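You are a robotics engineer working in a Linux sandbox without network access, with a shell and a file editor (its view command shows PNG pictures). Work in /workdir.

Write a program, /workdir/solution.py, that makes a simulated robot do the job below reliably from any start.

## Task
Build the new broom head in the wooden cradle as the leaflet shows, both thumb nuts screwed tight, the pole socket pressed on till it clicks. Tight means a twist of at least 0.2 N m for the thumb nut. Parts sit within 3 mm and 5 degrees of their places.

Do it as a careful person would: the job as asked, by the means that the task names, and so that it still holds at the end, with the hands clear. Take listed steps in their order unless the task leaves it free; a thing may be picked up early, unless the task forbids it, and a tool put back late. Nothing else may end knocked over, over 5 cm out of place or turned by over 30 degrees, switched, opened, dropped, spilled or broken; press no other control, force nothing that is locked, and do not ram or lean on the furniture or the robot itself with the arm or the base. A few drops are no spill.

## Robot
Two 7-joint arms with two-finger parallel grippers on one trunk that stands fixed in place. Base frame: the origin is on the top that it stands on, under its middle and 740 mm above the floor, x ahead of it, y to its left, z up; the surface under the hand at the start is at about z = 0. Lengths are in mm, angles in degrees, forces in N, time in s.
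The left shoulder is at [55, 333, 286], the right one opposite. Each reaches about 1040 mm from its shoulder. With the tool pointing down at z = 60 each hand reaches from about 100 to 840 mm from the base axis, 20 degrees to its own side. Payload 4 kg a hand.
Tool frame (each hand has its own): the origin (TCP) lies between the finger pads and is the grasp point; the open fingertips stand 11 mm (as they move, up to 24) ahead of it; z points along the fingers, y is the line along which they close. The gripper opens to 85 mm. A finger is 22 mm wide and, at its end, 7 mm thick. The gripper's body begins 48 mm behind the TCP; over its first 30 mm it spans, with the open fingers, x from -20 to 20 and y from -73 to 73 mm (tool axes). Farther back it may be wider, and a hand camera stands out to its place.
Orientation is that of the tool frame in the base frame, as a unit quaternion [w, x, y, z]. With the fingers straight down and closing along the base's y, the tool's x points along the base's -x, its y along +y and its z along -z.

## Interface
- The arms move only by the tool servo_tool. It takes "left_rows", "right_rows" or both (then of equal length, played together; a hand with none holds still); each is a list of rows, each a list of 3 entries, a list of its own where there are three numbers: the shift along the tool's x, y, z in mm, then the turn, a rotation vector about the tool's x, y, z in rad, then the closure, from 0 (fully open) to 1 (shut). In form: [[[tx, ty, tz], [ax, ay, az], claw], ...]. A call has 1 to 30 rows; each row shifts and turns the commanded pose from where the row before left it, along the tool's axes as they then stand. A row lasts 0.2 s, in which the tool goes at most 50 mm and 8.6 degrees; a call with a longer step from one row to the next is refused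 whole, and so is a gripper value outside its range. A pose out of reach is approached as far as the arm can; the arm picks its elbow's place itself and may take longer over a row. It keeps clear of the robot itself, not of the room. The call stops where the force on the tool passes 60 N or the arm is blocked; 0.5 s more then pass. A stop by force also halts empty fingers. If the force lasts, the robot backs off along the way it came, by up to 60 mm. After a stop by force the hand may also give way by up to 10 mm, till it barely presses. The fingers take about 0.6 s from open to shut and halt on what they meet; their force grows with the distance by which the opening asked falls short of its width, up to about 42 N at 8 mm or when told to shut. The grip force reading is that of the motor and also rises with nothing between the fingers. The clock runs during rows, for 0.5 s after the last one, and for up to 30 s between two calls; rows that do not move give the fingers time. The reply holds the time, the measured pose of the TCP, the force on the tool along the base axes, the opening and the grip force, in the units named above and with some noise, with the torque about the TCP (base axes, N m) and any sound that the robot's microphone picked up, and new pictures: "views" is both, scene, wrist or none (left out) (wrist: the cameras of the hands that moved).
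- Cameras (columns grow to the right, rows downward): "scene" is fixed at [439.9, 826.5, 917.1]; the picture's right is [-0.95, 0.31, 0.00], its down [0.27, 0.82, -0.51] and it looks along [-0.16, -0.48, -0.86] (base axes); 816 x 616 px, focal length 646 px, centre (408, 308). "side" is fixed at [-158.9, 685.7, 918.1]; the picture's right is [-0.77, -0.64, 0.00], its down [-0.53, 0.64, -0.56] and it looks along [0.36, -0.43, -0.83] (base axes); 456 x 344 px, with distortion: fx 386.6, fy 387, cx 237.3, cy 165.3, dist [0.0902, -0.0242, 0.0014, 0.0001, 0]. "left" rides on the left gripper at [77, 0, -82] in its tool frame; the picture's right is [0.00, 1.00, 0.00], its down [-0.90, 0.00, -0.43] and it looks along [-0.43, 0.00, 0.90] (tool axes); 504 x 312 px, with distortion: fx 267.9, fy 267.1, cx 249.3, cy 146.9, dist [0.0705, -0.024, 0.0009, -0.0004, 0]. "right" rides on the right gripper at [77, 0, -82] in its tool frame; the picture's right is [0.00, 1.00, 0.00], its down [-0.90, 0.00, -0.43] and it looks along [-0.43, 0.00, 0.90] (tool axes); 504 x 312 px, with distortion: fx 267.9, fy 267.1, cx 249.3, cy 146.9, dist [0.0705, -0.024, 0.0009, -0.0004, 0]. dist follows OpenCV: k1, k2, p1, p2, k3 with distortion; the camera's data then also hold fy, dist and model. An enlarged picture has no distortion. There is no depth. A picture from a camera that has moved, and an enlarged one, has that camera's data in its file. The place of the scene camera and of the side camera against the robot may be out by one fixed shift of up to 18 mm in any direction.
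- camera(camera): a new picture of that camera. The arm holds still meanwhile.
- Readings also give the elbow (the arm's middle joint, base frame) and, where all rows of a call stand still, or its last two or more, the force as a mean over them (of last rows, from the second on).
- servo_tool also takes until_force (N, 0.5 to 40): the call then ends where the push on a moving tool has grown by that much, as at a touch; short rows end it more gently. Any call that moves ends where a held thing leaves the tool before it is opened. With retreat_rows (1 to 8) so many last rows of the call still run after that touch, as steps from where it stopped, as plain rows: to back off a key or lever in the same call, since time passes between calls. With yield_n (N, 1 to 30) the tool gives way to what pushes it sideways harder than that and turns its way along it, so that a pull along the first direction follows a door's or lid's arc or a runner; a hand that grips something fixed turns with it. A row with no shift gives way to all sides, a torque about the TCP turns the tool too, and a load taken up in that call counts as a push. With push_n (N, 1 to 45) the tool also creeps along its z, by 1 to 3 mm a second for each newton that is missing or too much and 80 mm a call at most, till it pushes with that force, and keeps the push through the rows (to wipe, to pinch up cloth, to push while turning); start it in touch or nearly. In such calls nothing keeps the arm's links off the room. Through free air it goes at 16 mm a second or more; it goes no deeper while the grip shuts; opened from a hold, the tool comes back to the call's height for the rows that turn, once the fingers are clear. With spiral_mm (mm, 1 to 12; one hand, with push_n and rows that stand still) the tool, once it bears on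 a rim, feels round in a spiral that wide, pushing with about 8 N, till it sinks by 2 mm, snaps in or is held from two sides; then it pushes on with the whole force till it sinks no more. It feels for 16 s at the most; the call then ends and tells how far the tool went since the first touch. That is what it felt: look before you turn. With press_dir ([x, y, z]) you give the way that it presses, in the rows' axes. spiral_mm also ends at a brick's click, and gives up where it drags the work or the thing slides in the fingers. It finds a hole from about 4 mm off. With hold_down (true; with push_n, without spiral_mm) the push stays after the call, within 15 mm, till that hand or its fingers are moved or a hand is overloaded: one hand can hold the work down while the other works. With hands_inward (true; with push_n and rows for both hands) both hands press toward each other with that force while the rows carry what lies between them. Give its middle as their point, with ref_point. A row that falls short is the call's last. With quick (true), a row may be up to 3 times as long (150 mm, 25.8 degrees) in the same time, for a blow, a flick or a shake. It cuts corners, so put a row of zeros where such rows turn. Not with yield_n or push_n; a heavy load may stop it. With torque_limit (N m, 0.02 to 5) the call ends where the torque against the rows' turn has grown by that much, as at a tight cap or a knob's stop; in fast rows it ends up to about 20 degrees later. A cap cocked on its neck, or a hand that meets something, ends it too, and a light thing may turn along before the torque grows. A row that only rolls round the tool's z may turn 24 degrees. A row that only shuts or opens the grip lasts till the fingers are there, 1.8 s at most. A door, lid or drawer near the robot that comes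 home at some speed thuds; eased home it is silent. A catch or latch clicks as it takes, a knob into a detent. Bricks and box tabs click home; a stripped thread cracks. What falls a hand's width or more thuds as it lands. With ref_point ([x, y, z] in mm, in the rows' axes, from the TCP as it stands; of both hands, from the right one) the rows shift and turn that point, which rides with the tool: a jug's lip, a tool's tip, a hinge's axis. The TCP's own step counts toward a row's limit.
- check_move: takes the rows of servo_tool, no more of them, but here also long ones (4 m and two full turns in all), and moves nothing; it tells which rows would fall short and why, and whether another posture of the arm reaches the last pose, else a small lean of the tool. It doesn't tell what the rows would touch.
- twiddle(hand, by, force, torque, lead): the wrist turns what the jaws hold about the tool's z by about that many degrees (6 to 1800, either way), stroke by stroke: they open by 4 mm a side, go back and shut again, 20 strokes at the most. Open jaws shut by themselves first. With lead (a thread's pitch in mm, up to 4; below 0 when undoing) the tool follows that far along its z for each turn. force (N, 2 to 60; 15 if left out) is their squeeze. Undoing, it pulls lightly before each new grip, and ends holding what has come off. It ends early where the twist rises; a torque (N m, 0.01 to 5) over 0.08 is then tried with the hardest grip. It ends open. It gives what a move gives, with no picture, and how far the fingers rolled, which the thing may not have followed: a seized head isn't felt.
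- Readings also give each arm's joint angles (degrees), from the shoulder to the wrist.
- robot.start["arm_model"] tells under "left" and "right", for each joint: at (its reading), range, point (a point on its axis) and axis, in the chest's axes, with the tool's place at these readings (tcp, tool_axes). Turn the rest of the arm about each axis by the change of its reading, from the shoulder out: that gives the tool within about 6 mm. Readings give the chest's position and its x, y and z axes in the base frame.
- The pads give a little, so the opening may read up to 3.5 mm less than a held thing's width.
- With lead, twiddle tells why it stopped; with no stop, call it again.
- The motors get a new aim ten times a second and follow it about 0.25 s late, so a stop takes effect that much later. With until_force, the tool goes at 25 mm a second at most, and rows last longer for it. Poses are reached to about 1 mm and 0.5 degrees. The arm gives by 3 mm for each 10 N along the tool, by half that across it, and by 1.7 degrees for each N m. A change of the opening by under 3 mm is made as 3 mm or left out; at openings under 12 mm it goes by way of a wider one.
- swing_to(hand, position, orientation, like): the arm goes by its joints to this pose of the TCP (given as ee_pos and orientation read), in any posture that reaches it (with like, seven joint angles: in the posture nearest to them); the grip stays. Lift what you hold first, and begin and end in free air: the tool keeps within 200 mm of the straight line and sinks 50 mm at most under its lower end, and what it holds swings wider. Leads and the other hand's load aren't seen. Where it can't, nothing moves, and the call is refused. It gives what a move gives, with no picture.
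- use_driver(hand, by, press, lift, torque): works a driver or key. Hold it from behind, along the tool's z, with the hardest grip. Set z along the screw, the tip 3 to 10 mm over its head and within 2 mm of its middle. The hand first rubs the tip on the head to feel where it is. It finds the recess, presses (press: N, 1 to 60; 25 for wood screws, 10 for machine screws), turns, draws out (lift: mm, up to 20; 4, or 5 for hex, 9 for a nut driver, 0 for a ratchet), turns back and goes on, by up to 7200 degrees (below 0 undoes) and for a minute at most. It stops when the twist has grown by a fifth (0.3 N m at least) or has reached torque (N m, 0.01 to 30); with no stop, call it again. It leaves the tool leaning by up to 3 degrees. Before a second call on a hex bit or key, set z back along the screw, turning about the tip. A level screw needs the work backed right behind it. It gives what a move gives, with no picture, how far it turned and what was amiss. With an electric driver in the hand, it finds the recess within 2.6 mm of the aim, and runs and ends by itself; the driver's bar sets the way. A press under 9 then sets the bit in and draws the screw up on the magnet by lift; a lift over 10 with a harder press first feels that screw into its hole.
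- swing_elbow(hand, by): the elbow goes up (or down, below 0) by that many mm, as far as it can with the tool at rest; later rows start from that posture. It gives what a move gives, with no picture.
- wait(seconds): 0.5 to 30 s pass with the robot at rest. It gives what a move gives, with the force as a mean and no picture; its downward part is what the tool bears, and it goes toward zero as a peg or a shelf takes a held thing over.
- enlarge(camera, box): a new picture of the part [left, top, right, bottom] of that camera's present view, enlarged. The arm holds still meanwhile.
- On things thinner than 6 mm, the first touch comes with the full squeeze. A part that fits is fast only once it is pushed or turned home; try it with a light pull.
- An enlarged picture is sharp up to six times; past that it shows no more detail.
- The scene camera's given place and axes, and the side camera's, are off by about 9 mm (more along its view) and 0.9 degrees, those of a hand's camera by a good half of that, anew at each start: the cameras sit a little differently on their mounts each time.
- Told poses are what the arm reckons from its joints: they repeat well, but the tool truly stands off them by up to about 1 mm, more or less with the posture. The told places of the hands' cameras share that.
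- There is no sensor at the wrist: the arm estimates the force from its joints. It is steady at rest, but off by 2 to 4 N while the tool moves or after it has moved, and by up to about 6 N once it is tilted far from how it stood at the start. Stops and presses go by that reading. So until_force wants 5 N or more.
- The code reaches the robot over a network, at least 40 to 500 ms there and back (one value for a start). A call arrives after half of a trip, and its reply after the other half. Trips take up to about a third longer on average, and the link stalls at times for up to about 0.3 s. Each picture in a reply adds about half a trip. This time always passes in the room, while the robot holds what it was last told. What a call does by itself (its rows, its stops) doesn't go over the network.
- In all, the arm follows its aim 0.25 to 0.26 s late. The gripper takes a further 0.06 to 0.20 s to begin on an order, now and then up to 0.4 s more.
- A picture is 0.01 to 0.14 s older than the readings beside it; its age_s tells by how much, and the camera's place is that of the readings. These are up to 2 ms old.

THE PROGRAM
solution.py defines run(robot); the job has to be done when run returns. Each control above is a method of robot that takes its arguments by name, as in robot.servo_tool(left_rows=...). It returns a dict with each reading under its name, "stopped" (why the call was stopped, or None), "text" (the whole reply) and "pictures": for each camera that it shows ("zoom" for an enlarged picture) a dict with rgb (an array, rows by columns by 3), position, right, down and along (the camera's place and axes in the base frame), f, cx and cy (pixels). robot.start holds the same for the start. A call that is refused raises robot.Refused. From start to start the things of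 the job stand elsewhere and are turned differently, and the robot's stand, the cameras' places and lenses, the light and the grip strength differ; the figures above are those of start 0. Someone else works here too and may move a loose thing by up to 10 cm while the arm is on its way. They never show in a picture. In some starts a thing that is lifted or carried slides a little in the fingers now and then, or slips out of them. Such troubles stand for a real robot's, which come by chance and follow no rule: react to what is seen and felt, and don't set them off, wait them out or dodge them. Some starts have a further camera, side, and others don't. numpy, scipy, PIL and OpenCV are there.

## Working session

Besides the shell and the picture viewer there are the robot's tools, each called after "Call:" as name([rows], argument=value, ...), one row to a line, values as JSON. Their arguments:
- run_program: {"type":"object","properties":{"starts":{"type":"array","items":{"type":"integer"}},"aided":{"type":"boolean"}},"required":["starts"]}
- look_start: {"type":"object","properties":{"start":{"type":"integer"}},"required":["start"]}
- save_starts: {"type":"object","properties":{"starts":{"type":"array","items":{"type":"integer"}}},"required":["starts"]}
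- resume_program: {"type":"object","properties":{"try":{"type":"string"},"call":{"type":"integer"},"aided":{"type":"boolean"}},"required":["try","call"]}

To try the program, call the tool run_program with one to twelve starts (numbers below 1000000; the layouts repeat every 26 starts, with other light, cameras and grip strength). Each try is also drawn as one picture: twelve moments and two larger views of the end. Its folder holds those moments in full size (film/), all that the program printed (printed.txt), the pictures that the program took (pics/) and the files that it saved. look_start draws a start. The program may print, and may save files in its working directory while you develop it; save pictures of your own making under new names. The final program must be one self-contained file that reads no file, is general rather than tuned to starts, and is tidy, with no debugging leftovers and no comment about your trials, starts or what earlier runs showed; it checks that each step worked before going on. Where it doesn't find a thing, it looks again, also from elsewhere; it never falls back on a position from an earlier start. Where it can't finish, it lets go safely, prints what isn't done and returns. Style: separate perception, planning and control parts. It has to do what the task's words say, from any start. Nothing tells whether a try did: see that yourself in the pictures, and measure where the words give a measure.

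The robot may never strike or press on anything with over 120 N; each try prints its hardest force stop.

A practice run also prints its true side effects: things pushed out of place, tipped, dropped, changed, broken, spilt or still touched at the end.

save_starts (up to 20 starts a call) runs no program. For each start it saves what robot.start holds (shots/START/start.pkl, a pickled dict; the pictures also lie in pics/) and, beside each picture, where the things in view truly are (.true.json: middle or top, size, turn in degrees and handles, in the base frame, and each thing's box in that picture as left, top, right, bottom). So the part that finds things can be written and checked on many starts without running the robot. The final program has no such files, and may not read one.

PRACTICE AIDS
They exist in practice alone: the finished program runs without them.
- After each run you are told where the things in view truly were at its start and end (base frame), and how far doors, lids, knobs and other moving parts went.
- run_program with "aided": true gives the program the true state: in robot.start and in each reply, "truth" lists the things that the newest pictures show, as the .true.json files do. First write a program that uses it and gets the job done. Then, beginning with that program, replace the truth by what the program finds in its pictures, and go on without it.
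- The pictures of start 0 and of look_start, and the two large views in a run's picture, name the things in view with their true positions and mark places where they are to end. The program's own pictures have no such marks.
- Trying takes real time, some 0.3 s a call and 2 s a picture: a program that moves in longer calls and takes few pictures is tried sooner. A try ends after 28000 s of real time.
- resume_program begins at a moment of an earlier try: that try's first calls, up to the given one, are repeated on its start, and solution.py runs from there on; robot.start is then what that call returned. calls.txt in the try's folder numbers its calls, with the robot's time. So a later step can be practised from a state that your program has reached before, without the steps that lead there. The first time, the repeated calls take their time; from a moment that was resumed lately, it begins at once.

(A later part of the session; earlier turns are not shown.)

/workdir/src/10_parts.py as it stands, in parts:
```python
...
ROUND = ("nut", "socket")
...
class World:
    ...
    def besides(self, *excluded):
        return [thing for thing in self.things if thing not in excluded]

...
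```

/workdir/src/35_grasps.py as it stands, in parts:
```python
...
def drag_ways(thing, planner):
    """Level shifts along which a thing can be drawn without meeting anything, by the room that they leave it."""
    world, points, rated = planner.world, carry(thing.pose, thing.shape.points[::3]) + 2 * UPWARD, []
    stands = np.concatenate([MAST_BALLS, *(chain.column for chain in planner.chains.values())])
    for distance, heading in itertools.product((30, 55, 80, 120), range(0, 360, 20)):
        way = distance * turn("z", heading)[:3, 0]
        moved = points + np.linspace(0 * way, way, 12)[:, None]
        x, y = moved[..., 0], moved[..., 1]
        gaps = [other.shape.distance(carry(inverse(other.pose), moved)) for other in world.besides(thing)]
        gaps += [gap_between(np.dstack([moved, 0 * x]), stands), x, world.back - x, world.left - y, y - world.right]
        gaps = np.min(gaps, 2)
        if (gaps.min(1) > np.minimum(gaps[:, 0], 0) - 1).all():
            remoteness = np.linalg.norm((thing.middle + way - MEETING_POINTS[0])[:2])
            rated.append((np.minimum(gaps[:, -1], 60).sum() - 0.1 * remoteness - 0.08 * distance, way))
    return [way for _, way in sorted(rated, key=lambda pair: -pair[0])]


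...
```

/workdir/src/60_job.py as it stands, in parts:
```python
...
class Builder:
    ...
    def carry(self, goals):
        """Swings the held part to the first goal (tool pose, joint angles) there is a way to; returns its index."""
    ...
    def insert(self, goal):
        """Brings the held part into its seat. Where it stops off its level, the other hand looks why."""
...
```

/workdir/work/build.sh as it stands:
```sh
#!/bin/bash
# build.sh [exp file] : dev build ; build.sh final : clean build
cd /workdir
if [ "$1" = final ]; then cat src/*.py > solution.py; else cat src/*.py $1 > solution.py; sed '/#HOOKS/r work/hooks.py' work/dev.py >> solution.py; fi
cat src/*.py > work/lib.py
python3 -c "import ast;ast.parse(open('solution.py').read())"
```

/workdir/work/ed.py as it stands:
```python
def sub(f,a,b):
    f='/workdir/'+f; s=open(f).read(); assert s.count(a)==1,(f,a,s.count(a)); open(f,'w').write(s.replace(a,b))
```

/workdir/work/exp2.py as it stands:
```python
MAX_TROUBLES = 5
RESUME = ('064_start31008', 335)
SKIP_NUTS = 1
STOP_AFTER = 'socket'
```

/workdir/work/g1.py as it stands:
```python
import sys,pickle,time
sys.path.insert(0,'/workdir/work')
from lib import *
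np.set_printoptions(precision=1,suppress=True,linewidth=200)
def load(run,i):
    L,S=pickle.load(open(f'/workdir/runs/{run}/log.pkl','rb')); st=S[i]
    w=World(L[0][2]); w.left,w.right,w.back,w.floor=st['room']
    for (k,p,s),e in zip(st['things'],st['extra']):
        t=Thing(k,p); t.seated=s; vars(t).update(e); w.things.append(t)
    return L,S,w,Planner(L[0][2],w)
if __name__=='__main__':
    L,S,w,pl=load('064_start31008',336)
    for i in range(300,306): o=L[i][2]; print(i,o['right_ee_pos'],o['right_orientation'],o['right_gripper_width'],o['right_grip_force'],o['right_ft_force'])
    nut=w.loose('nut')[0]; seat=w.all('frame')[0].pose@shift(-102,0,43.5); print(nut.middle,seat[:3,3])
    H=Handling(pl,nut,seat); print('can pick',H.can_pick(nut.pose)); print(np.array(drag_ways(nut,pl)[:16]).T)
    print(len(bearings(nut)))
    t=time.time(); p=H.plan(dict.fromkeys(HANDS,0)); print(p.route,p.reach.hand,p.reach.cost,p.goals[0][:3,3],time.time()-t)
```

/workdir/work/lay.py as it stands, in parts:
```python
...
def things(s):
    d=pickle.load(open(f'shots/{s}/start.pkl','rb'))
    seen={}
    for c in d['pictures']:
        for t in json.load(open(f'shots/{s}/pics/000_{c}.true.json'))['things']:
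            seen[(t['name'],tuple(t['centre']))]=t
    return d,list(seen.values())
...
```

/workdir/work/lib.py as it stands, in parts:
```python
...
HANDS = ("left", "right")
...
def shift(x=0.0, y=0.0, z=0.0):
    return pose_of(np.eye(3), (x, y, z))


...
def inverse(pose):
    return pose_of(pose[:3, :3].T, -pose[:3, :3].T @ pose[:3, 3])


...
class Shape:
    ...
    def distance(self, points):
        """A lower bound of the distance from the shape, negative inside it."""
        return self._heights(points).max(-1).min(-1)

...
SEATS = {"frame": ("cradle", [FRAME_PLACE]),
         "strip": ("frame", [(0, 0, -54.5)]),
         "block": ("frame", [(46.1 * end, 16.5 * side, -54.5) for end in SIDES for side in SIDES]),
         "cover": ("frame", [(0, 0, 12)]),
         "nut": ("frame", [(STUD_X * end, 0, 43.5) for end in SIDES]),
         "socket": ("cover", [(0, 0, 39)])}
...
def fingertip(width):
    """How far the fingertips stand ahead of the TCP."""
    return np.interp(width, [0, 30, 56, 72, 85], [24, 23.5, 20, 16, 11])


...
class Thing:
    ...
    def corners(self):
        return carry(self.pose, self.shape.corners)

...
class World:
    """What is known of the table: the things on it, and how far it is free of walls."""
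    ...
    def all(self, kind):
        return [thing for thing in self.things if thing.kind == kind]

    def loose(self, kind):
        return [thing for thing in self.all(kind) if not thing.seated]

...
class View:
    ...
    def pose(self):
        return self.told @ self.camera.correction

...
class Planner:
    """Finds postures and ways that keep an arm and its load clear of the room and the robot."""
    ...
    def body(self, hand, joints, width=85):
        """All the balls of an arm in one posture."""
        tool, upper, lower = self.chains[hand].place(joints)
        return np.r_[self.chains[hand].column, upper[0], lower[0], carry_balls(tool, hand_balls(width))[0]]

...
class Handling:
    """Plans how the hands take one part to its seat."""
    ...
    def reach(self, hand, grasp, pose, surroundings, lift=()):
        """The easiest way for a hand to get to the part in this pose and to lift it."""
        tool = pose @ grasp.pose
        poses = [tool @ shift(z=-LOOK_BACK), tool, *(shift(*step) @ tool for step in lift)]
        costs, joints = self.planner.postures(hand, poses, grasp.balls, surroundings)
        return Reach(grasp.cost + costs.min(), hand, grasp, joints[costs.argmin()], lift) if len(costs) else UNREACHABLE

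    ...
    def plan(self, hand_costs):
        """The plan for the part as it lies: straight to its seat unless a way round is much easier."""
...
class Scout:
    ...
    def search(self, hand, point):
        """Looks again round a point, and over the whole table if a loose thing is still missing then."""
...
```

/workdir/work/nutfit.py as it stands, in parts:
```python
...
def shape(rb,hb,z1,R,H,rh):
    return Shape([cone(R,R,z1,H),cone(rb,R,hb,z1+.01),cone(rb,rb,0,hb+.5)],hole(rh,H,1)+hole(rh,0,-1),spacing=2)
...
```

```bash
cd /workdir && cat > work/g6.py <<'E'
from g1 import *
def load2(run,i):
    L,S=pickle.load(open(f'/workdir/runs/{run}/log.pkl','rb')); st=S[i]
    w=World(L[0][2]); 
    if 'room' in st: w.left,w.right,w.back,w.floor=st['room']
    for n,(k,p,s) in enumerate(st['things']):
        t=Thing(k,p); t.seated=s
        if 'extra' in st: vars(t).update(st['extra'][n])
        w.things.append(t)
    return L,S,w,Planner(L[0][2],w),st
for run,i,kind in [('042_start7801',73,'frame'),('042_start7861',102,'strip'),('042_start7891',344,'cover'),('046_start13056',312,'block'),('046_start13114',170,'strip'),('058_start23',264,'cover')]:
    try:
        L,S,w,pl,st=load2(run,i)
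    except Exception as e: print(run,repr(e)); continue
    th=[t for t in w.loose(kind) if t.fallen or kind!='block'][0]
    base=w.all(SEATS[kind][0])[0]; seat=base.pose@shift(*SEATS[kind][1][-1])
    H=Handling(pl,th,seat); t=time.time(); p=H.plan(dict.fromkeys(HANDS,0))
    g=p.reach.grasp
    print(run,list(st),th.fallen,p.route,p.reach.hand,round(p.reach.cost,1),round(time.time()-t),'s', g and ((th.pose@g.pose@shift(z=fingertip(0)))[:3,3], th.middle, (p.goals[0]-th.pose)[:3,3]))
E
cd work && time python3 g6.py; grep -n "RESUME" -A14 dev.py | head -50
```

```text
042_start7801 ['things', 'extra', 'room', 'hand', 'cams', 'arms'] True drag right 5.9 26 s (array([ 502.1, -191.1,   58.4]), array([ 512.6, -191. ,   24.8]), array([-61.3,  51.4,   0. ]))
042_start7861 ['things', 'extra', 'room', 'hand', 'cams', 'arms'] True drag left 4.4 12 s (array([306.9, 408.6,  11.4]), array([379.6, 343.6,  11.2]), array([ 61.3, -51.4,   0. ]))
042_start7891 ['things', 'extra', 'room', 'hand', 'cams', 'arms'] True drag right 3.8 12 s (array([ 507.6, -197.7,   48.6]), array([ 514.2, -183.9,   37. ]), array([-91.9,  77.1,   0. ]))
046_start13056 ['things', 'extra', 'room', 'hand', 'cams', 'arms'] True drag right 9.2 10 s (array([119.3, 253.5,  14.4]), array([136.9, 277.2,   6.8]), array([ -20.8, -118.2,    0. ]))
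046_start13114 ['things', 'extra', 'room', 'hand', 'cams', 'arms'] True drag left 7.9 15 s (array([354.5, 385. ,  51.2]), array([378.8, 371.6,  33.8]), array([  60. , -103.9,    0. ]))
058_start23 ['things', 'extra', 'room', 'hand', 'cams', 'arms'] True seat left 6.4 1 s (array([ 190.5, -226.1,    2.2]), array([ 201.4, -167.2,   22.7]), array([99.5, 77.7, 85.9]))
5:LOG = []; STATES = {}; VERBOSE = globals().get('VERBOSE', 0); RESUME = globals().get('RESUME'); B = []; NOTE = open('notes.txt', 'w')
6-KINDS = {'slotted frame':'frame','bristle block':'block','squeegee strip':'strip','head cover':'cover','thumb nut':'nut','pole socket':'socket'}
7-def note(*a):
8-    print(f'[{len(LOG)-1}]', *a, file=NOTE, flush=True)
9-def _state():
10-    b = B[0]; w = b.world
11-    return dict(things=[(t.kind, t.pose.copy(), t.seated) for t in w.things], extra=[dict(examined=t.examined, fallen=t.fallen, origins=list(t.origins)) for t in w.things], room=(w.left, w.right, w.back, w.floor), hand=b.hand,
12-                cams={h: (c.correction.copy(), np.median(c.table_pixels, axis=0)[None] if len(c.table_pixels) else c.table_pixels) for h, c in b.scout.cameras.items()},
13-                arms={h: (a.aim.copy(), a.closure) for h, a in b.rig.arms.items()})
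14-class Rec:
15-    def __init__(s, r):
16-        s.r = r; s.start = r.start; s.Refused = r.Refused; s.t0 = time.time()
17:        if RESUME:
18:            L, S = pickle.load(open(f'/workdir/runs/{RESUME[0]}/log.pkl', 'rb')); LOG.extend(L[:RESUME[1] + 1]); STATES.update({k: v for k, v in S.items() if k <= RESUME[1]})
19-            s.start = dict(L[0][2])
20-            for n, k, o in LOG[1:]: s.start.update({a: b for a, b in o.items() if a != 'pictures'})
21:            s.state = S.get(RESUME[1] + 1) or S[RESUME[1]]
22-        else: LOG.append(('start', {}, r.start))
23-    def __getattr__(s, n):
24-        def f(**k):
25-            st = _state() if B else None
26-            try: o = getattr(s.r, n)(**k)
27-            except s.Refused as e:
28-                note('   REFUSED', n, {a: np.round(b, 2) for a, b in k.items() if a in ('position', 'like')}, e); raise
29-            STATES[len(LOG)] = st; LOG.append((n, k, o))
30-            if 'clock' in o:
31-                h = k.get('hand', 'left' if 'left_rows' in k else 'right')
32-                extra = [l for l in o['text'].split('\n') if not l.startswith(('left', 'right', 'clock', 'chest', 'stops so', 'stopped'))]
33-                odd = o['stopped'] and 'as much as was asked' not in o['stopped'] and 'it sank and' not in o['stopped']; extra = [e for e in extra if 'since the first' not in e]
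34-                if VERBOSE or odd or extra:
35-                    note(f"   {o['clock']:.0f}s/{time.time()-s.t0:.0f} {n[:5]} {h[0]}", o[h + '_ee_pos'], 'w', o[h + '_gripper_width'], 'j7', o[h + '_joint angles'][6], 'F%s M%s' % (o[h + '_ft_force'], o[h + '_moment']),
--
59:    if RESUME:
60-        st = robot.state; s.hand = st['hand']; w = s.world; w.left, w.right, w.back, w.floor = st['room']
61-        for k, p, seated in st['things']: w.things.append(Thing(k, p)); w.things[-1].seated = seated
62-        for t, e in zip(w.things, st.get('extra', [])): vars(t).update(e)
63-        for h in HANDS:
64-            s.scout.cameras[h].correction, s.scout.cameras[h].table_pixels = st['cams'][h]
65-            s.rig.arms[h].aim, s.rig.arms[h].closure = st['arms'][h]
66-        s.scout.survey = lambda: None
67-        if not globals().get('LOST'):
68-            for k in SEATS:
69-                for t in w.loose(k) if w.all(SEATS[k][0]) else []: s.note_seat(t)
70-Builder.__init__ = _binit
71-#HOOKS
72-_run = run
73-def run(robot):
real	1m17.756s
user	1m45.185s
sys	0m1.506s
```

```bash
cd /workdir && printf "MAX_TROUBLES = 3\nRESUME = ('042_start7861', 101)\nSTOP_AFTER = 'strip'\n" > work/exp2.py && work/build.sh work/exp2.py
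```

```text
(no output)
```

Call:
resume_program(try="042_start7861", call=101, aided=true)

```text
start 7861: the program crashed; ended at 246 s after 0 calls; force stops 0; side effects: none; picture: runs/068_start7861/film.png
truly, at the start (base frame, mm): slotted frame middle [423.0, 103.0, 25.0], turned 84.0 degrees; bristle block middle [156.0, 536.0, 50.0], turned -95.0 degrees; bristle block middle [212.0, 531.0, 50.0], turned -95.0 degrees; bristle block middle [148.0, 436.0, 50.0], turned -95.0 degrees; bristle block middle [203.0, 432.0, 50.0], turned -95.0 degrees; squeegee strip middle [395.0, 519.0, 50.0], turned -126.0 degrees; head cover middle [124.0, 24.0, 23.0], turned -73.0 degrees; thumb nut middle [181.0, 248.0, 8.0], turned 64.0 degrees; thumb nut middle [377.0, -87.0, 8.0], turned -65.0 degrees; pole socket middle [234.0, 118.0, 15.0], turned 75.0 degrees; bristle holder middle [180.0, 484.0, 18.0], turned -95.0 degrees; leaflet middle [624.0, 210.0, 133.0], turned -90.0 degrees; strip holder middle [395.0, 520.0, 15.0], turned -126.0 degrees
truly, at the end (base frame, mm): slotted frame middle [301.0, 209.0, 99.0], turned 90.0 degrees; bristle block middle [156.0, 536.0, 50.0], turned -95.0 degrees; bristle block middle [212.0, 531.0, 50.0], turned -95.0 degrees; bristle block middle [148.0, 436.0, 50.0], turned -95.0 degrees; bristle block middle [203.0, 432.0, 50.0], turned -95.0 degrees; squeegee strip middle [379.0, 343.0, 11.0], turned 139.0 degrees; head cover middle [124.0, 24.0, 23.0], turned -73.0 degrees; thumb nut middle [181.0, 248.0, 8.0], turned 64.0 degrees; thumb nut middle [377.0, -87.0, 8.0], turned -65.0 degrees; pole socket middle [234.0, 118.0, 15.0], turned 75.0 degrees; strip holder middle [395.0, 520.0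, 15.0], turned -126.0 degrees; bristle holder middle [180.0, 484.0, 18.0], turned -95.0 degrees; leaflet middle [624.0, 210.0, 133.0], turned -90.0 degrees
stop
```

```bash
cd /workdir && cut -c1-150 runs/068*/notes.txt | head -40
```

```text
(no output)
```

```bash
cd /workdir && grep -n "STOP_AFTER" work/hooks.py work/dev.py; printf "MAX_TROUBLES = 3\nRESUME = ('042_start7861', 101)\nSTOP_AFTER = 'block'\n" > work/exp2.py && work/build.sh work/exp2.py
```

```text
work/hooks.py:57:if globals().get('STOP_AFTER'):
work/hooks.py:60:        if kind == STOP_AFTER: raise SystemExit('stop')
```

Call:
resume_program(try="042_start7861", call=101, aided=true)

```text
start 7861: the program crashed; ended at 461 s after 97 calls; force stops 0; side effects: none; picture: runs/069_start7861/film.png
truly, at the start (base frame, mm): slotted frame middle [423.0, 103.0, 25.0], turned 84.0 degrees; bristle block middle [156.0, 536.0, 50.0], turned -95.0 degrees; bristle block middle [212.0, 531.0, 50.0], turned -95.0 degrees; bristle block middle [148.0, 436.0, 50.0], turned -95.0 degrees; bristle block middle [203.0, 432.0, 50.0], turned -95.0 degrees; squeegee strip middle [395.0, 519.0, 50.0], turned -126.0 degrees; head cover middle [124.0, 24.0, 23.0], turned -73.0 degrees; thumb nut middle [181.0, 248.0, 8.0], turned 64.0 degrees; thumb nut middle [377.0, -87.0, 8.0], turned -65.0 degrees; pole socket middle [234.0, 118.0, 15.0], turned 75.0 degrees; bristle holder middle [180.0, 484.0, 18.0], turned -95.0 degrees; leaflet middle [624.0, 210.0, 133.0], turned -90.0 degrees; strip holder middle [395.0, 520.0, 15.0], turned -126.0 degrees
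truly, at the end (base frame, mm): slotted frame middle [301.0, 209.0, 99.0], turned 90.0 degrees; bristle block middle [156.0, 536.0, 50.0], turned -95.0 degrees; bristle block middle [212.0, 531.0, 50.0], turned -95.0 degrees; bristle block middle [148.0, 436.0, 50.0], turned -95.0 degrees; bristle block middle [203.0, 432.0, 50.0], turned -95.0 degrees; squeegee strip middle [301.0, 209.0, 64.0], turned -90.0 degrees; head cover middle [124.0, 24.0, 23.0], turned -73.0 degrees; thumb nut middle [181.0, 248.0, 8.0], turned 64.0 degrees; thumb nut middle [377.0, -87.0, 8.0], turned -65.0 degrees; pole socket middle [234.0, 118.0, 15.0], turned 75.0 degrees; leaflet middle [628.0, 210.0, 133.0], turned -90.0 degrees; strip holder middle [395.0, 520.0, 15.0], turned -126.0 degrees; bristle holder middle [180.0, 484.0, 18.0], turned -95.0 degrees
stop
```

```bash
cd /workdir && cut -c1-150 runs/069*/notes.txt | head -40
```

```text
[101] plan drag left 4.4 w0 12s
[104] inspect strip l True sup 0.59 mid [379.6 343.4  11.2] moved [ 0.1 -0.   0.2 -0.   0.1  0. ] TRUE-EST [-0.6 -0.4 -0.2] tilt 78/78
[107] inspect strip l True sup 0.60 mid [379.4 343.5  11.2] moved [-0.3 -0.   0.1 -0.   0.   0. ] TRUE-EST [-0.4 -0.5 -0.2] tilt 78/78
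[108]    265s/21 servo l [321.7, 423.3, 77.0] w 0.0 j7 -13.3 F[0.8, -0.6, 0.6] M[0.06, 0.15, 0.06]  
[109]    267s/22 servo l [314.9, 417.1, 49.3] w 0.0 j7 -12.8 F[-0.4, -0.8, 1.7] M[0.04, 0.01, 0.14]  
[110]    270s/24 servo l [310.5, 413.1, 28.4] w 0.0 j7 -12.3 F[0.4, 0.8, 3.4] M[0.03, -0.09, -0.06] {'until_force': 6} 
[111]    274s/27 servo l [372.0, 360.7, 28.2] w 0.0 j7 -21.0 F[-0.9, 1.9, 0.2] M[-0.24, -0.09, 0.12] {'until_force': 18} 
[130] make_sure [439.1 285.2   5.5] -> 0.83 [440.  286.5   3.6] TRUE-EST [ 0.  -0.5  0.4] tilt 88/88
[130] find_fallen strip True
[130] bring ----- seated False h inf real 59
[130] plan other hand left 11.3 w31.4 6s
[133] inspect strip l True sup 0.85 mid [440.5 286.3   3.6] moved [ 0.4  0.  -0.2 -0.   0.   0. ] TRUE-EST [-0.5 -0.3  0.4] tilt 88/88
[136] inspect strip l True sup 0.86 mid [440.7 286.5   3.6] moved [ 0.1  0.  -0.2 -0.  -0.1 -0. ] TRUE-EST [-0.7 -0.5  0.4] tilt 88/88
[142] pick left cost 11.3 tilt 0 w 32.0 t 339
[151] watch strip l True sup 0.82 mid [364.9 120.6 341.8] moved [-2.2  0.1  3.6 -0.2 -0.4 -0.1] TRUE-EST [-2.9 -2.6  2.2] tilt 132/131
[161] hand_over right w 4.0 t 383
[171] watch strip r True sup 0.76 mid [365.4 110.6 322.5] moved [ 0.9 -1.7 -2.2  0.1 -0.3 -0.5] TRUE-EST [-0.4 -0.6 -0.5] tilt 88/87
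[183] hand_over left w 8.9 t 436
[185] line_up frame l None sup 0.68 mid [301.4 209.2  98.4] moved [ 0.1 -0.5  0.  -0.   0.  -0. ] TRUE-EST [-0.4 -0.2  0.6]
[189] touch_down err [ 0.2 -0.4  1. ] F [0.5, -0.1, 0.9]
[198] examine strip l True sup 0.82 mid [301.9 208.9  63.8] moved [-0.1  0.6 -0.5  0.9  0.3  0.2] TRUE-EST [-0.9  0.1  0.2] tilt 0/1
[198] bring ----- seated True h 0.0 real 185
```

```bash
cd /workdir/work && cat > g7.py <<'E'
from g1 import *
L,S,w,pl=load('069_start7861',104)
leaf=w.all('leaflet')[0]; print(leaf.corners.min(0),leaf.corners.max(0))
last=None
for i,(n,k,o) in enumerate(L):
    for t in o.get('truth') or []:
        if 'leaflet' in str(t.get('name','')):
            m=t.get('middle')
            if m!=last: print(i,n,m)
            last=m; li=i
for i in range(101,len(L)):
    o=L[i][2]
    if 'clock' not in o: continue
    for h in HANDS:
        b=pl.body(h,np.array(o[h+'_joint angles']),o[h+'_gripper_width'])
        g=(leaf.shape.distance(carry(inverse(leaf.pose),b[:,:3]))-b[:,3])
        if g.min()<15: print(i,L[i][0],h,round(g.min(),1),b[g.argmin()])
E
python3 g7.py; grep -n -i "leaflet" ../src/*.py
```

```text
[535.4   1.7  -0. ] [729.1 422.  265. ]
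../src/10_parts.py:40:    "leaflet": Shape([Solid(rectangle(-210, 210, -96.5, 96.5), rectangle(-210, 210, -1, 1), 0, 265)], spacing=8),
../src/20_perception.py:7:LOOKS = {"leaflet": ("paper", "table", 3, 8), "carton": ("green", "table", 118, 6), "cradle": ("wood", "table", 7, 5),
../src/20_perception.py:368:LEAST_SCORE = {"leaflet": 0.10, "carton": 0.10, "cradle": 0.12, "frame": 0.12, "strip": 0.09, "block": 0.09,
../src/20_perception.py:370:ON_TABLE = {"leaflet": [45, 45, 0, 0, 0, 3], "carton": [25, 25, 0, 0, 0, 4], "nut": [6, 6, 0, 0, 0, 0],
../src/20_perception.py:381:    screens = [thing for thing in known if kind in ("nut", "socket") or thing.kind in ("leaflet", "carton")]
../src/25_fallen.py:8:                "blue": ("cover",), "grey": ("frame", "nut", "socket", "block"), "paper": ("leaflet", "carton"),
../src/25_fallen.py:33:        bearing = [self.grid[..., 2]] + [gap for kind, gap in self.gaps.items() if kind != "leaflet"]
../src/25_fallen.py:42:        screens = [thing for thing in self.known if thing.kind in ("leaflet", "carton")]
../src/25_fallen.py:285:    aloft = min(gap for kind, gap in gaps if kind != "leaflet")
../src/35_grasps.py:126:    return [other for other in world.besides(thing) if other.kind not in ("leaflet", "carton")
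../src/50_scout.py:5:COUNTS = {"leaflet": 1, "carton": 1, "cradle": 1, "frame": 1, "cover": 1, "strip": 1, "block": 4, "socket": 1,
../src/50_scout.py:101:        if not (self.world.all("cradle") and self.world.all("leaflet")):
../src/50_scout.py:102:            raise Trouble("the cradle and the leaflet were not both found")
```

```bash
cd /workdir/work && cat > g7.py <<'E'
from g1 import *
L,S,w,pl=load('069_start7861',104)
last=None
for i,(n,k,o) in enumerate(L):
    for t in o.get('truth') or []:
        if 'leaflet' in str(t):
            m=str({a:b for a,b in t.items() if a in('middle','turn','size')})
            if m!=last: print(i,n,m,'last seen before',globals().get('li'))
            last=m; li=i
for i in range(101,190):
    n,k,o=L[i]
    if 'clock' in o and n=='swing_to':
        h=k['hand']; print(i,h[0],np.round(o[h+'_ee_pos']),end=' | ')
E
python3 g7.py
```

```text
0 start {'size': [420.0, 193.0, 265.0]} last seen before None
102 l [340. 441. 153.] | 115 l [468. 447. 314.] | 117 l [552. 164. 307.] | 119 l [334. 160. 306.] | 121 l [458. 175. 165.] | 124 l [476. 406. 156.] | 127 l [447. 230. 151.] | 128 l [334. 218. 156.] | 131 l [414. 257. 151.] | 143 l [438. 221. 211.] | 144 l [368. 161. 333.] | 145 r [428. -54. 521.] | 148 r [294.  17. 459.] | 149 r [180.  90. 521.] | 152 r [256.  46. 400.] | 153 r [426.   8. 427.] | 161 l [414. 329. 763.] | 162 r [375.  -8. 168.] | 163 r [550.  43. 268.] | 164 r [430.  94. 353.] | 165 l [306. 287. 501.] | 168 l [253. 195. 446.] | 169 l [184.  77. 502.] | 172 l [240. 230. 313.] | 173 l [384. 288. 330.] | 181 r [402.   6. 355.] | 182 r [632. -66. 744.] | 183 r [ 413. -328.  764.] | 184 l [301. 209. 232.] | 
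```

```bash
cd /workdir/work && cat > g7.py <<'E'
from g1 import *
L,S,w,pl=load('069_start7861',104)
last=None
for i,(n,k,o) in enumerate(L):
    for t in o.get('truth') or []:
        if 'leaflet' in str(t):
            m=str({a:b for a,b in t.items() if 'box' not in a and 'pict' not in a})[:130]
            if m!=last: print(i,n,m,'| seen before',globals().get('li'))
            last=m; li=i
E
python3 g7.py | head
```

```text
0 start {'name': 'leaflet', 'centre': [624.0, 210.0, 133.0], 'size': [420.0, 193.0, 265.0], 'yaw': -90.0, 'tilt': 0, 'foot_top_z': [0.0, 2 | seen before None
141 servo_tool {'name': 'leaflet', 'centre': [628.0, 210.0, 133.0], 'size': [420.0, 193.0, 265.0], 'yaw': -90.0, 'tilt': 0, 'foot_top_z': [0.0, 2 | seen before 140
```

```bash
cd /workdir/work && cat > g7.py <<'E'
from g1 import *
L,S,w,pl=load('069_start7861',139)
st=w.loose('strip')[0]; print(st.corners.min(0),st.corners.max(0)); leaf=w.all('leaflet')[0]; print(leaf.pose[:3,3])
print(leaf.shape.distance(carry(inverse(leaf.pose)@st.pose,st.shape.points)).min())
for i in range(137,145):
    n,k,o=L[i]; print(i,n,o['left_ee_pos'],o['left_gripper_width'],o['left_ft_force'],[(t['name'][:4],t['centre'],t['yaw'],t['tilt']) for t in o['truth'] if t['name'] in('leaflet','squeegee strip')])
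E
python3 g7.py | head -12
```

```text
[358.1 207.5   0.1] [533.2 376.6   9.7]
[632.2 211.9   0. ]
2.973859605864206
137 servo_tool [414.3, 257.4, 70.9] 47.9 [0.3, -2.3, 1.0] [('sque', [440.0, 286.0, 4.0], 137.0, 88), ('leaf', [624.0, 210.0, 133.0], -90.0, 0)]
138 servo_tool [414.0, 257.6, 55.5] 47.9 [0.3, 0.8, 0.7] [('sque', [440.0, 286.0, 4.0], 137.0, 88), ('leaf', [624.0, 210.0, 133.0], -90.0, 0)]
139 servo_tool [414.3, 257.5, 25.3] 47.9 [1.1, -0.2, 1.7] [('sque', [440.0, 286.0, 4.0], 137.0, 88), ('leaf', [624.0, 210.0, 133.0], -90.0, 0)]
140 servo_tool [414.3, 257.6, 25.7] 32.0 [0.7, -0.3, 1.1] [('sque', [440.0, 286.0, 4.0], 138.0, 88), ('leaf', [624.0, 210.0, 133.0], -90.0, 0)]
141 servo_tool [413.8, 258.0, 61.2] 32.0 [1.7, 0.8, 0.3] [('sque', [439.0, 286.0, 39.0], 138.0, 88), ('leaf', [628.0, 210.0, 133.0], -90.0, 0)]
142 servo_tool [413.7, 257.7, 134.8] 32.0 [1.2, 0.5, -0.6] [('sque', [439.0, 286.0, 113.0], 138.0, 88), ('leaf', [628.0, 210.0, 133.0], -90.0, 0)]
143 swing_to [437.7, 220.9, 211.4] 32.0 [1.5, -0.7, -0.6] [('sque', [444.0, 255.0, 184.0], 173.0, 80), ('leaf', [628.0, 210.0, 133.0], -90.0, 0)]
144 swing_to [367.8, 161.3, 333.0] 32.0 [0.5, 0.2, 0.4] [('sque', [362.0, 119.0, 344.0], -9.0, 132), ('leaf', [628.0, 210.0, 133.0], -90.0, 0)]
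```

```bash
cd /workdir && grep -n "^ROUND\|^IN_HOLDER" src/10_parts.py && python3 - <<'E'
import sys,re; sys.path.insert(0,'work')
from ed import sub
s=open('src/10_parts.py').read()
line=re.search(r'^ROUND = .*\n',s,re.M).group(0)
sub('src/10_parts.py',line,line+'BYSTANDERS = ("leaflet", "carton")\n')
sub('src/20_perception.py','thing.kind in ("leaflet", "carton")','thing.kind in BYSTANDERS')
sub('src/25_fallen.py','thing.kind in ("leaflet", "carton")','thing.kind in BYSTANDERS')
sub('src/35_grasps.py','other.kind not in ("leaflet", "carton")','other.kind not in BYSTANDERS')
sub('src/35_grasps.py','''        gaps = [other.shape.distance(carry(inverse(other.pose), moved)) for other in world.besides(thing)]
''','''        gaps = [other.shape.distance(carry(inverse(other.pose), moved)) - 20 * (other.kind in BYSTANDERS)
                for other in world.besides(thing)]
''')
E
cat work/exp1.py; work/build.sh work/exp1.py; cd work; sed -i "s/,('046_start13114',170,'strip'),('058_start23',264,'cover')//" g6.py; python3 g6.py | cut -c1-14,66-
```

```text
55:ROUND = ("nut", "socket")
60:IN_HOLDER = {"strip": 6.0, "block": 6.0}
MAX_TROUBLES = 14
SKIP_NUTS = 1
import random as _r
DROP = {k: [None] * _r.randrange(COUNTS[k]) + [(_r.uniform(0, 0.8), _r.choice([0, 0, 15, -15]))] for k in _r.sample(list(SEATS), 4)}
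042_start7801  True drag right 6.1 25 s (array([ 502.1, -191.1,   58.4]), array([ 512.6, -191. ,   24.8]), array([-75.2,  27.4,   0. ]))
042_start7861  True drag left 4.0 11 s (array([306.9, 408.6,  11.4]), array([379.6, 343.6,  11.2]), array([ 42.1, -35.4,   0. ]))
042_start7891  True drag right 3.8 12 s (array([ 507.6, -197.7,   48.6]), array([ 514.2, -183.9,   37. ]), array([-91.9,  77.1,   0. ]))
046_start13056] True drag right 9.2 11 s (array([119.3, 253.5,  14.4]), array([136.9, 277.2,   6.8]), array([ -20.8, -118.2,    0. ]))
```

Call:
run_program(starts=[31012,31013,31014,31015,31016,31017], aided=true)

```text
start 31012: the program ran to its end; ended at 1150 s after 620 calls; force stops 0; side effects: none; picture: runs/070_start31012/film.png
truly, at the start (base frame, mm): slotted frame middle [456.0, -11.0, 25.0], turned 81.0 degrees; bristle block middle [231.0, 331.0, 50.0], turned -53.0 degrees; bristle block middle [276.0, 365.0, 50.0], turned -53.0 degrees; bristle block middle [292.0, 251.0, 50.0], turned -53.0 degrees; bristle block middle [337.0, 285.0, 50.0], turned -53.0 degrees; squeegee strip middle [484.0, 269.0, 50.0], turned -70.0 degrees; head cover middle [321.0, -436.0, 23.0], turned -114.0 degrees; thumb nut middle [429.0, -488.0, 8.0], turned -28.0 degrees; thumb nut middle [378.0, -9.0, 8.0], turned 10.0 degrees; pole socket middle [151.0, -244.0, 15.0], turned -18.0 degrees; strip holder middle [483.0, 268.0, 15.0], turned -70.0 degrees; leaflet middle [620.0, -92.0, 133.0], turned -89.0 degrees; bristle holder middle [284.0, 308.0, 18.0], turned -53.0 degrees
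truly, at the end (base frame, mm): slotted frame middle [300.0, -40.0, 99.0], turned 90.0 degrees; bristle block middle [316.0, 7.0, 64.0], turned -90.0 degrees; bristle block middle [283.0, -86.0, 64.0], turned -91.0 degrees; bristle block middle [284.0, 7.0, 64.0], turned 90.0 degrees; bristle block middle [316.0, -86.0, 64.0], turned -90.0 degrees; squeegee strip middle [300.0, -40.0, 64.0], turned -90.0 degrees; head cover middle [301.0, -39.0, 109.0], turned -91.0 degrees; thumb nut middle [299.0, -142.0, 126.0], turned 1.0 degrees; thumb nut middle [301.0, 62.0, 126.0], turned 40.0 degrees; pole socket middle [301.0, -39.0, 145.0], turned -75.0 degrees
While fitting the frame: the part slipped out of the fingers.
While fitting the frame: the part slipped out of the fingers.
While fitting the block: the part slipped out of the fingers.
While fitting the block: the block is not where it was.
While fitting the cover: the part slipped out of the fingers.
While fitting the socket: the part slipped out of the fingers.
The broom head is built.

start 31013: the program ran to its end; ended at 1820 s after 869 calls; force stops 0; side effects: none; picture: runs/070_start31013/film.png
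truly, at the start (base frame, mm): slotted frame middle [468.0, -202.0, 25.0], turned -86.0 degrees; bristle block middle [256.0, 286.0, 50.0], turned -95.0 degrees; bristle block middle [312.0, 281.0, 50.0], turned -95.0 degrees; bristle block middle [247.0, 186.0, 50.0], turned -95.0 degrees; bristle block middle [303.0, 181.0, 50.0], turned -95.0 degrees; squeegee strip middle [416.0, 192.0, 50.0], turned -80.0 degrees; head cover middle [172.0, -442.0, 23.0], turned 79.0 degrees; thumb nut middle [350.0, -326.0, 8.0], turned -156.0 degrees; thumb nut middle [393.0, -136.0, 8.0], turned 95.0 degrees; pole socket middle [255.0, -286.0, 15.0], turned 164.0 degrees; leaflet middle [616.0, -8.0, 133.0], turned -90.0 degrees; refill carton middle [660.0, -530.0, 60.0], turned -96.0 degrees; strip holder middle [415.0, 192.0, 15.0], turned -80.0 degrees; bristle holder middle [280.0, 233.0, 18.0], turned -95.0 degrees
truly, at the end (base frame, mm): slotted frame middle [301.0, -90.0, 99.0], turned -90.0 degrees; bristle block middle [317.0, -137.0, 64.0], turned -91.0 degrees; bristle block middle [284.0, -136.0, 64.0], turned 89.0 degrees; bristle block middle [317.0, -44.0, 64.0], turned -91.0 degrees; bristle block middle [285.0, -44.0, 64.0], turned -90.0 degrees; squeegee strip middle [300.0, -90.0, 64.0], turned -90.0 degrees; head cover middle [300.0, -90.0, 109.0], turned -91.0 degrees; thumb nut middle [300.0, -192.0, 126.0], turned -156.0 degrees; thumb nut middle [301.0, 12.0, 126.0], turned 64.0 degrees; pole socket middle [300.0, -90.0, 145.0], turned 20.0 degrees
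While fitting the frame: the part slipped out of the fingers.
While fitting the strip: the part slipped out of the fingers.
While fitting the strip: the fingers did not close on the strip.
While fitting the strip: the fingers met something on their way to the strip.
While fitting the block: the part slipped out of the fingers.
While fitting the cover: the part slipped out of the fingers.
While fitting the cover: the cover did not go into its place.
While fitting the cover: the cover did not go into its place.
The broom head is built.

start 31014: the program crashed; ended at 3293 s after 1530 calls; force stops 0; side effects: head socket on the floor; picture: runs/070_start31014/film.png
truly, at the start (base frame, mm): slotted frame middle [426.0, -134.0, 25.0], turned -80.0 degrees; bristle block middle [290.0, 244.0, 50.0], turned -81.0 degrees; bristle block middle [345.0, 252.0, 50.0], turned -81.0 degrees; bristle block middle [305.0, 145.0, 50.0], turned -81.0 degrees; bristle block middle [360.0, 153.0, 50.0], turned -81.0 degrees; squeegee strip middle [468.0, 227.0, 50.0], turned -94.0 degrees; head cover middle [251.0, -488.0, 23.0], turned -160.0 degrees; thumb nut middle [363.0, -334.0, 8.0], turned 115.0 degrees; thumb nut middle [215.0, -69.0, 8.0], turned 21.0 degrees; pole socket middle [191.0, -251.0, 15.0], turned -157.0 degrees; strip holder middle [467.0, 227.0, 15.0], turned -94.0 degrees; bristle holder middle [325.0, 198.0, 18.0], turned -81.0 degrees; leaflet middle [606.0, -131.0, 133.0], turned -93.0 degrees
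truly, at the end (base frame, mm): slotted frame middle [301.0, -89.0, 99.0], turned -90.0 degrees; bristle block middle [317.0, -43.0, 64.0], turned -89.0 degrees; bristle block middle [317.0, -135.0, 64.0], turned -90.0 degrees; bristle block middle [284.0, -43.0, 64.0], turned 90.0 degrees; bristle block middle [284.0, -135.0, 64.0], turned -90.0 degrees; squeegee strip middle [301.0, -89.0, 64.0], turned 90.0 degrees; head cover middle [300.0, -89.0, 109.0], turned -90.0 degrees; thumb nut middle [301.0, -191.0, 126.0], turned 116.0 degrees; thumb nut middle [300.0, 13.0, 126.0], turned 45.0 degrees; pole socket middle [-40.0, -79.0, -725.0], turned 40.0 degrees; refill carton middle [660.0, -530.0, 60.0], turned -96.0 degrees
While fitting the strip: the part slipped out of the fingers.
While fitting the strip: the other hand cannot get at the strip.
While fitting the strip: the strip did not go into its place.
While fitting the block: the part slipped out of the fingers.
While fitting the nut: the part slipped out of the fingers.
While fitting the socket: the part slipped out of the fingers.
While fitting the socket: the part slipped out of the fingers.
While fitting the socket: no socket was found that a hand can take.
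While fitting the socket: no socket was found that a hand can take.
While fitting the socket: no socket was found that a hand can take.
While fitting the socket: no socket was found that a hand can take.
While fitting the socket: no socket was found that a hand can take.
While fitting the socket: no socket was found that a hand can take.
While fitting the socket: no socket was found that a hand can take.
While fitting the socket: no socket was found that a hand can take.
too many troubles

start 31015: the program ran to its end; ended at 1121 s after 576 calls; force stops 0; side effects: none; picture: runs/070_start31015/film.png
truly, at the start (base frame, mm): slotted frame middle [437.0, -98.0, 25.0], turned -77.0 degrees; bristle block middle [224.0, 275.0, 50.0], turned -86.0 degrees; bristle block middle [280.0, 279.0, 50.0], turned -86.0 degrees; bristle block middle [231.0, 175.0, 50.0], turned -86.0 degrees; bristle block middle [287.0, 179.0, 50.0], turned -86.0 degrees; squeegee strip middle [413.0, 218.0, 50.0], turned -97.0 degrees; head cover middle [201.0, -167.0, 23.0], turned 79.0 degrees; thumb nut middle [376.0, -251.0, 8.0], turned 99.0 degrees; thumb nut middle [336.0, -525.0, 8.0], turned 5.0 degrees; pole socket middle [330.0, -335.0, 15.0], turned -97.0 degrees; strip holder middle [412.0, 218.0, 15.0], turned -97.0 degrees; leaflet middle [608.0, -14.0, 133.0], turned -91.0 degrees; bristle holder middle [255.0, 227.0, 18.0], turned -86.0 degrees
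truly, at the end (base frame, mm): slotted frame middle [300.0, -90.0, 99.0], turned -90.0 degrees; bristle block middle [316.0, -44.0, 64.0], turned -90.0 degrees; bristle block middle [283.0, -44.0, 64.0], turned -90.0 degrees; bristle block middle [316.0, -136.0, 64.0], turned -90.0 degrees; bristle block middle [284.0, -136.0, 64.0], turned -89.0 degrees; squeegee strip middle [300.0, -90.0, 64.0], turned -90.0 degrees; head cover middle [300.0, -90.0, 109.0], turned 90.0 degrees; thumb nut middle [300.0, 12.0, 126.0], turned -131.0 degrees; thumb nut middle [300.0, -192.0, 126.0], turned 124.0 degrees; pole socket middle [300.0, -90.0, 145.0], turned 150.0 degrees
While fitting the frame: the part slipped out of the fingers.
While fitting the strip: the part slipped out of the fingers.
While fitting the cover: no cover was found that a hand can take.
While fitting the cover: the part slipped out of the fingers.
While fitting the nut: the part slipped out of the fingers.
The broom head is built.

start 31016: the program ran to its end; ended at 1253 s after 602 calls; force stops 0; side effects: none; picture: runs/070_start31016/film.png
truly, at the start (base frame, mm): slotted frame middle [388.0, -23.0, 25.0], turned 106.0 degrees; bristle block middle [186.0, 302.0, 50.0], turned -68.0 degrees; bristle block middle [238.0, 324.0, 50.0], turned -68.0 degrees; bristle block middle [224.0, 210.0, 50.0], turned -68.0 degrees; bristle block middle [276.0, 231.0, 50.0], turned -68.0 degrees; squeegee strip middle [391.0, 300.0, 50.0], turned -93.0 degrees; head cover middle [192.0, -447.0, 23.0], turned 6.0 degrees; thumb nut middle [398.0, -406.0, 8.0], turned 105.0 degrees; thumb nut middle [92.0, -204.0, 8.0], turned 148.0 degrees; pole socket middle [327.0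, -180.0, 15.0], turned 157.0 degrees; leaflet middle [565.0, -37.0, 133.0], turned -91.0 degrees; strip holder middle [390.0, 300.0, 15.0], turned -93.0 degrees; bristle holder middle [231.0, 267.0, 18.0], turned -68.0 degrees
truly, at the end (base frame, mm): slotted frame middle [250.0, -40.0, 99.0], turned 90.0 degrees; bristle block middle [267.0, -87.0, 64.0], turned -89.0 degrees; bristle block middle [234.0, -86.0, 64.0], turned -90.0 degrees; bristle block middle [267.0, 6.0, 64.0], turned -90.0 degrees; bristle block middle [234.0, 6.0, 64.0], turned -90.0 degrees; squeegee strip middle [251.0, -41.0, 64.0], turned -90.0 degrees; head cover middle [250.0, -41.0, 109.0], turned 90.0 degrees; thumb nut middle [250.0, 62.0, 126.0], turned -162.0 degrees; thumb nut middle [250.0, -142.0, 126.0], turned 147.0 degrees; pole socket middle [250.0, -41.0, 145.0], turned 21.0 degrees
While fitting the frame: the part slipped out of the fingers.
While fitting the strip: the part slipped out of the fingers.
While fitting the block: the part slipped out of the fingers.
While fitting the cover: the cover is not where it was.
While fitting the cover: the part slipped out of the fingers.
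While fitting the nut: the nut is not where it was.
The broom head is built.

start 31017: the program ran to its end; ended at 1320 s after 646 calls; force stops 0; side effects: none; picture: runs/070_start31017/film.png
truly, at the start (base frame, mm): slotted frame middle [422.0, 14.0, 25.0], turned -101.0 degrees; bristle block middle [163.0, 320.0, 50.0], turned -63.0 degrees; bristle block middle [213.0, 345.0, 50.0], turned -63.0 degrees; bristle block middle [208.0, 230.0, 50.0], turned -63.0 degrees; bristle block middle [258.0, 255.0, 50.0], turned -63.0 degrees; squeegee strip middle [439.0, 301.0, 50.0], turned -74.0 degrees; head cover middle [74.0, -190.0, 23.0], turned 156.0 degrees; thumb nut middle [376.0, -497.0, 8.0], turned 51.0 degrees; thumb nut middle [404.0, -207.0, 8.0], turned 124.0 degrees; pole socket middle [369.0, -375.0, 15.0], turned 41.0 degrees; leaflet middle [624.0, -45.0, 133.0], turned -90.0 degrees; strip holder middle [438.0, 300.0, 15.0], turned -74.0 degrees; bristle holder middle [210.0, 288.0, 18.0], turned -63.0 degrees
truly, at the end (base frame, mm): slotted frame middle [300.0, -40.0, 99.0], turned -90.0 degrees; bristle block middle [284.0, 7.0, 64.0], turned 89.0 degrees; bristle block middle [283.0, -85.0, 64.0], turned -91.0 degrees; bristle block middle [317.0, 6.0, 64.0], turned -91.0 degrees; bristle block middle [316.0, -85.0, 64.0], turned -91.0 degrees; squeegee strip middle [300.0, -39.0, 64.0], turned -91.0 degrees; head cover middle [299.0, -40.0, 109.0], turned 89.0 degrees; thumb nut middle [299.0, -142.0, 126.0], turned 171.0 degrees; thumb nut middle [301.0, 62.0, 126.0], turned -38.0 degrees; pole socket middle [299.0, -40.0, 145.0], turned -31.0 degrees
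While fitting the frame: the part slipped out of the fingers.
While fitting the block: the part slipped out of the fingers.
While fitting the cover: the part slipped out of the fingers.
While fitting the nut: the part slipped out of the fingers.
The broom head is built.
```

```bash
cd /workdir && cp -r src work/src_v13 && grep -n -m1 "socket" runs/070_start31014/notes.txt >/dev/null; awk '/tell_ends/{f=1} f' runs/070_start31014/notes.txt | cut -c1-190 | head -32; echo; grep -E "real|t [0-9]+$" runs/070_start31014/notes.txt | tail -3 | cut -c1-100
```

```text
[641] tell_ends socket r True sup 0.76 mid [ 190.6 -251.    15.3] moved [   2.1    3.    58.8    0.  -175.8    7.7] TRUE-EST [ 0.4 -0.  -0.3]
[641] plan table left 9.3 w30 1s
[648] inspect socket l True sup 0.80 mid [ 190.8 -250.6   15.3] moved [-0.3 -0.  -0.4  0.   0.2 -0. ] TRUE-EST [ 0.2 -0.4 -0.3]
[651] inspect socket l True sup 0.76 mid [ 190.8 -251.3   15.3] moved [ 0.6  0.   0.3  0.   0.  -0. ] TRUE-EST [ 0.2  0.3 -0.3]
[657] pick left cost 9.3 tilt 24 w 29.1 t 1363
[658]    REFUSED swing_to {'position': array([ 337.3, -473.9,  234.5]), 'like': array([ 70.6,  52.2,  15.6,  72.8,  71.4, -31.9,   1.3])} it found no way there; nothing moved
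[662]    1375s/1463 servo l [362.9, -491.4, 271.3] w 85.1 j7 6.6 F[-1.2, -1.7, -1.3] M[-0.24, -0.12, 0.32]   heard: thud
[663] DROPPED at [ 362.9 -491.4  271.3]
[663] bring TROUBLE the part slipped out of the fingers
[663] let_go 1
[668] examine cover l True sup 0.66 mid [300.4 -89.4 108.9] moved [-0.2  1.8  0.3 -0.4  0.   0.5] TRUE-EST [-0.4  0.4  0.1]
[682] make_sure [ 285.4 -615.    13.5] -> 0.74 [ 282.1 -613.6   15.4] TRUE-EST [ 0.9  0.6 -0.4] tilt 93/93
[682] find_fallen socket True
[682] recover 
[682] plan seat left 11.4 w30 1s
[689] inspect socket l True sup 0.65 mid [ 283.6 -613.9   15.4] moved [ 1.1 -1.  -0.4 -0.1 -0.1 -0. ] TRUE-EST [-0.6  0.9 -0.4] tilt 93/93
[692] inspect socket l True sup 0.52 mid [ 283.1 -613.7   15.4] moved [-0.3  0.3  0.2  0.1  0.1  0. ] TRUE-EST [-0.1  0.7 -0.4] tilt 93/93
[698] pick left cost 11.4 tilt 60 w 29.6 t 1451
[698]    REFUSED swing_to {'position': array([ 473.4, -526. ,  328.1]), 'like': array([  79.2,   60.6,   27.2,   46.8,   43.5,    8.8, -106.2])} it found no way there; nothing moved
[698]    REFUSED swing_to {'position': array([ 389.3, -596.7,  227.1]), 'like': array([  81.3,   71.4,   31.7,   41.6,   61.1,   -6.5, -107. ])} it found no way there; nothing moved
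[700]    1457s/1531 swing l [470.0, -531.3, 325.3] w 0.0 j7 -103.8 F[-0.6, -5.0, -1.2] M[0.01, -0.27, 0.66]  stopped (left hand): the held thing left the tool; the commanded pose is now the 
[700] bring TROUBLE the part slipped out of the fingers
[701]    1458s/1532 servo l [469.0, -531.8, 324.8] w 16.0 j7 -103.7 F[-0.3, -5.9, -0.9] M[0.07, -0.26, 0.63]   heard: thud, thud
[703] let_go 1
[709] examine cover l True sup 0.72 mid [300.7 -89.6 109.5] moved [-0.4  1.9  0.9  0.6  0.1  0.3] TRUE-EST [-0.7  0.6 -0.5]
[725] make_sure [ 505.7 -339.8   41.7] -> None
[729] make_sure [ 213.2 -787.2   30.1] -> None
[761] make_sure [ 360.3 -791.8   29.1] -> None
[765] make_sure [ 456.9 -789.8   30. ] -> None
[770] make_sure [ 719.2 -370.1   33.6] -> None
[775] make_sure [426.5 612.9  29.7] -> None
[775] find_fallen socket False

[631] bring ----- seated True h 0.9 real 1414
[657] pick left cost 9.3 tilt 24 w 29.1 t 1363
[698] pick left cost 11.4 tilt 60 w 29.6 t 1451
```

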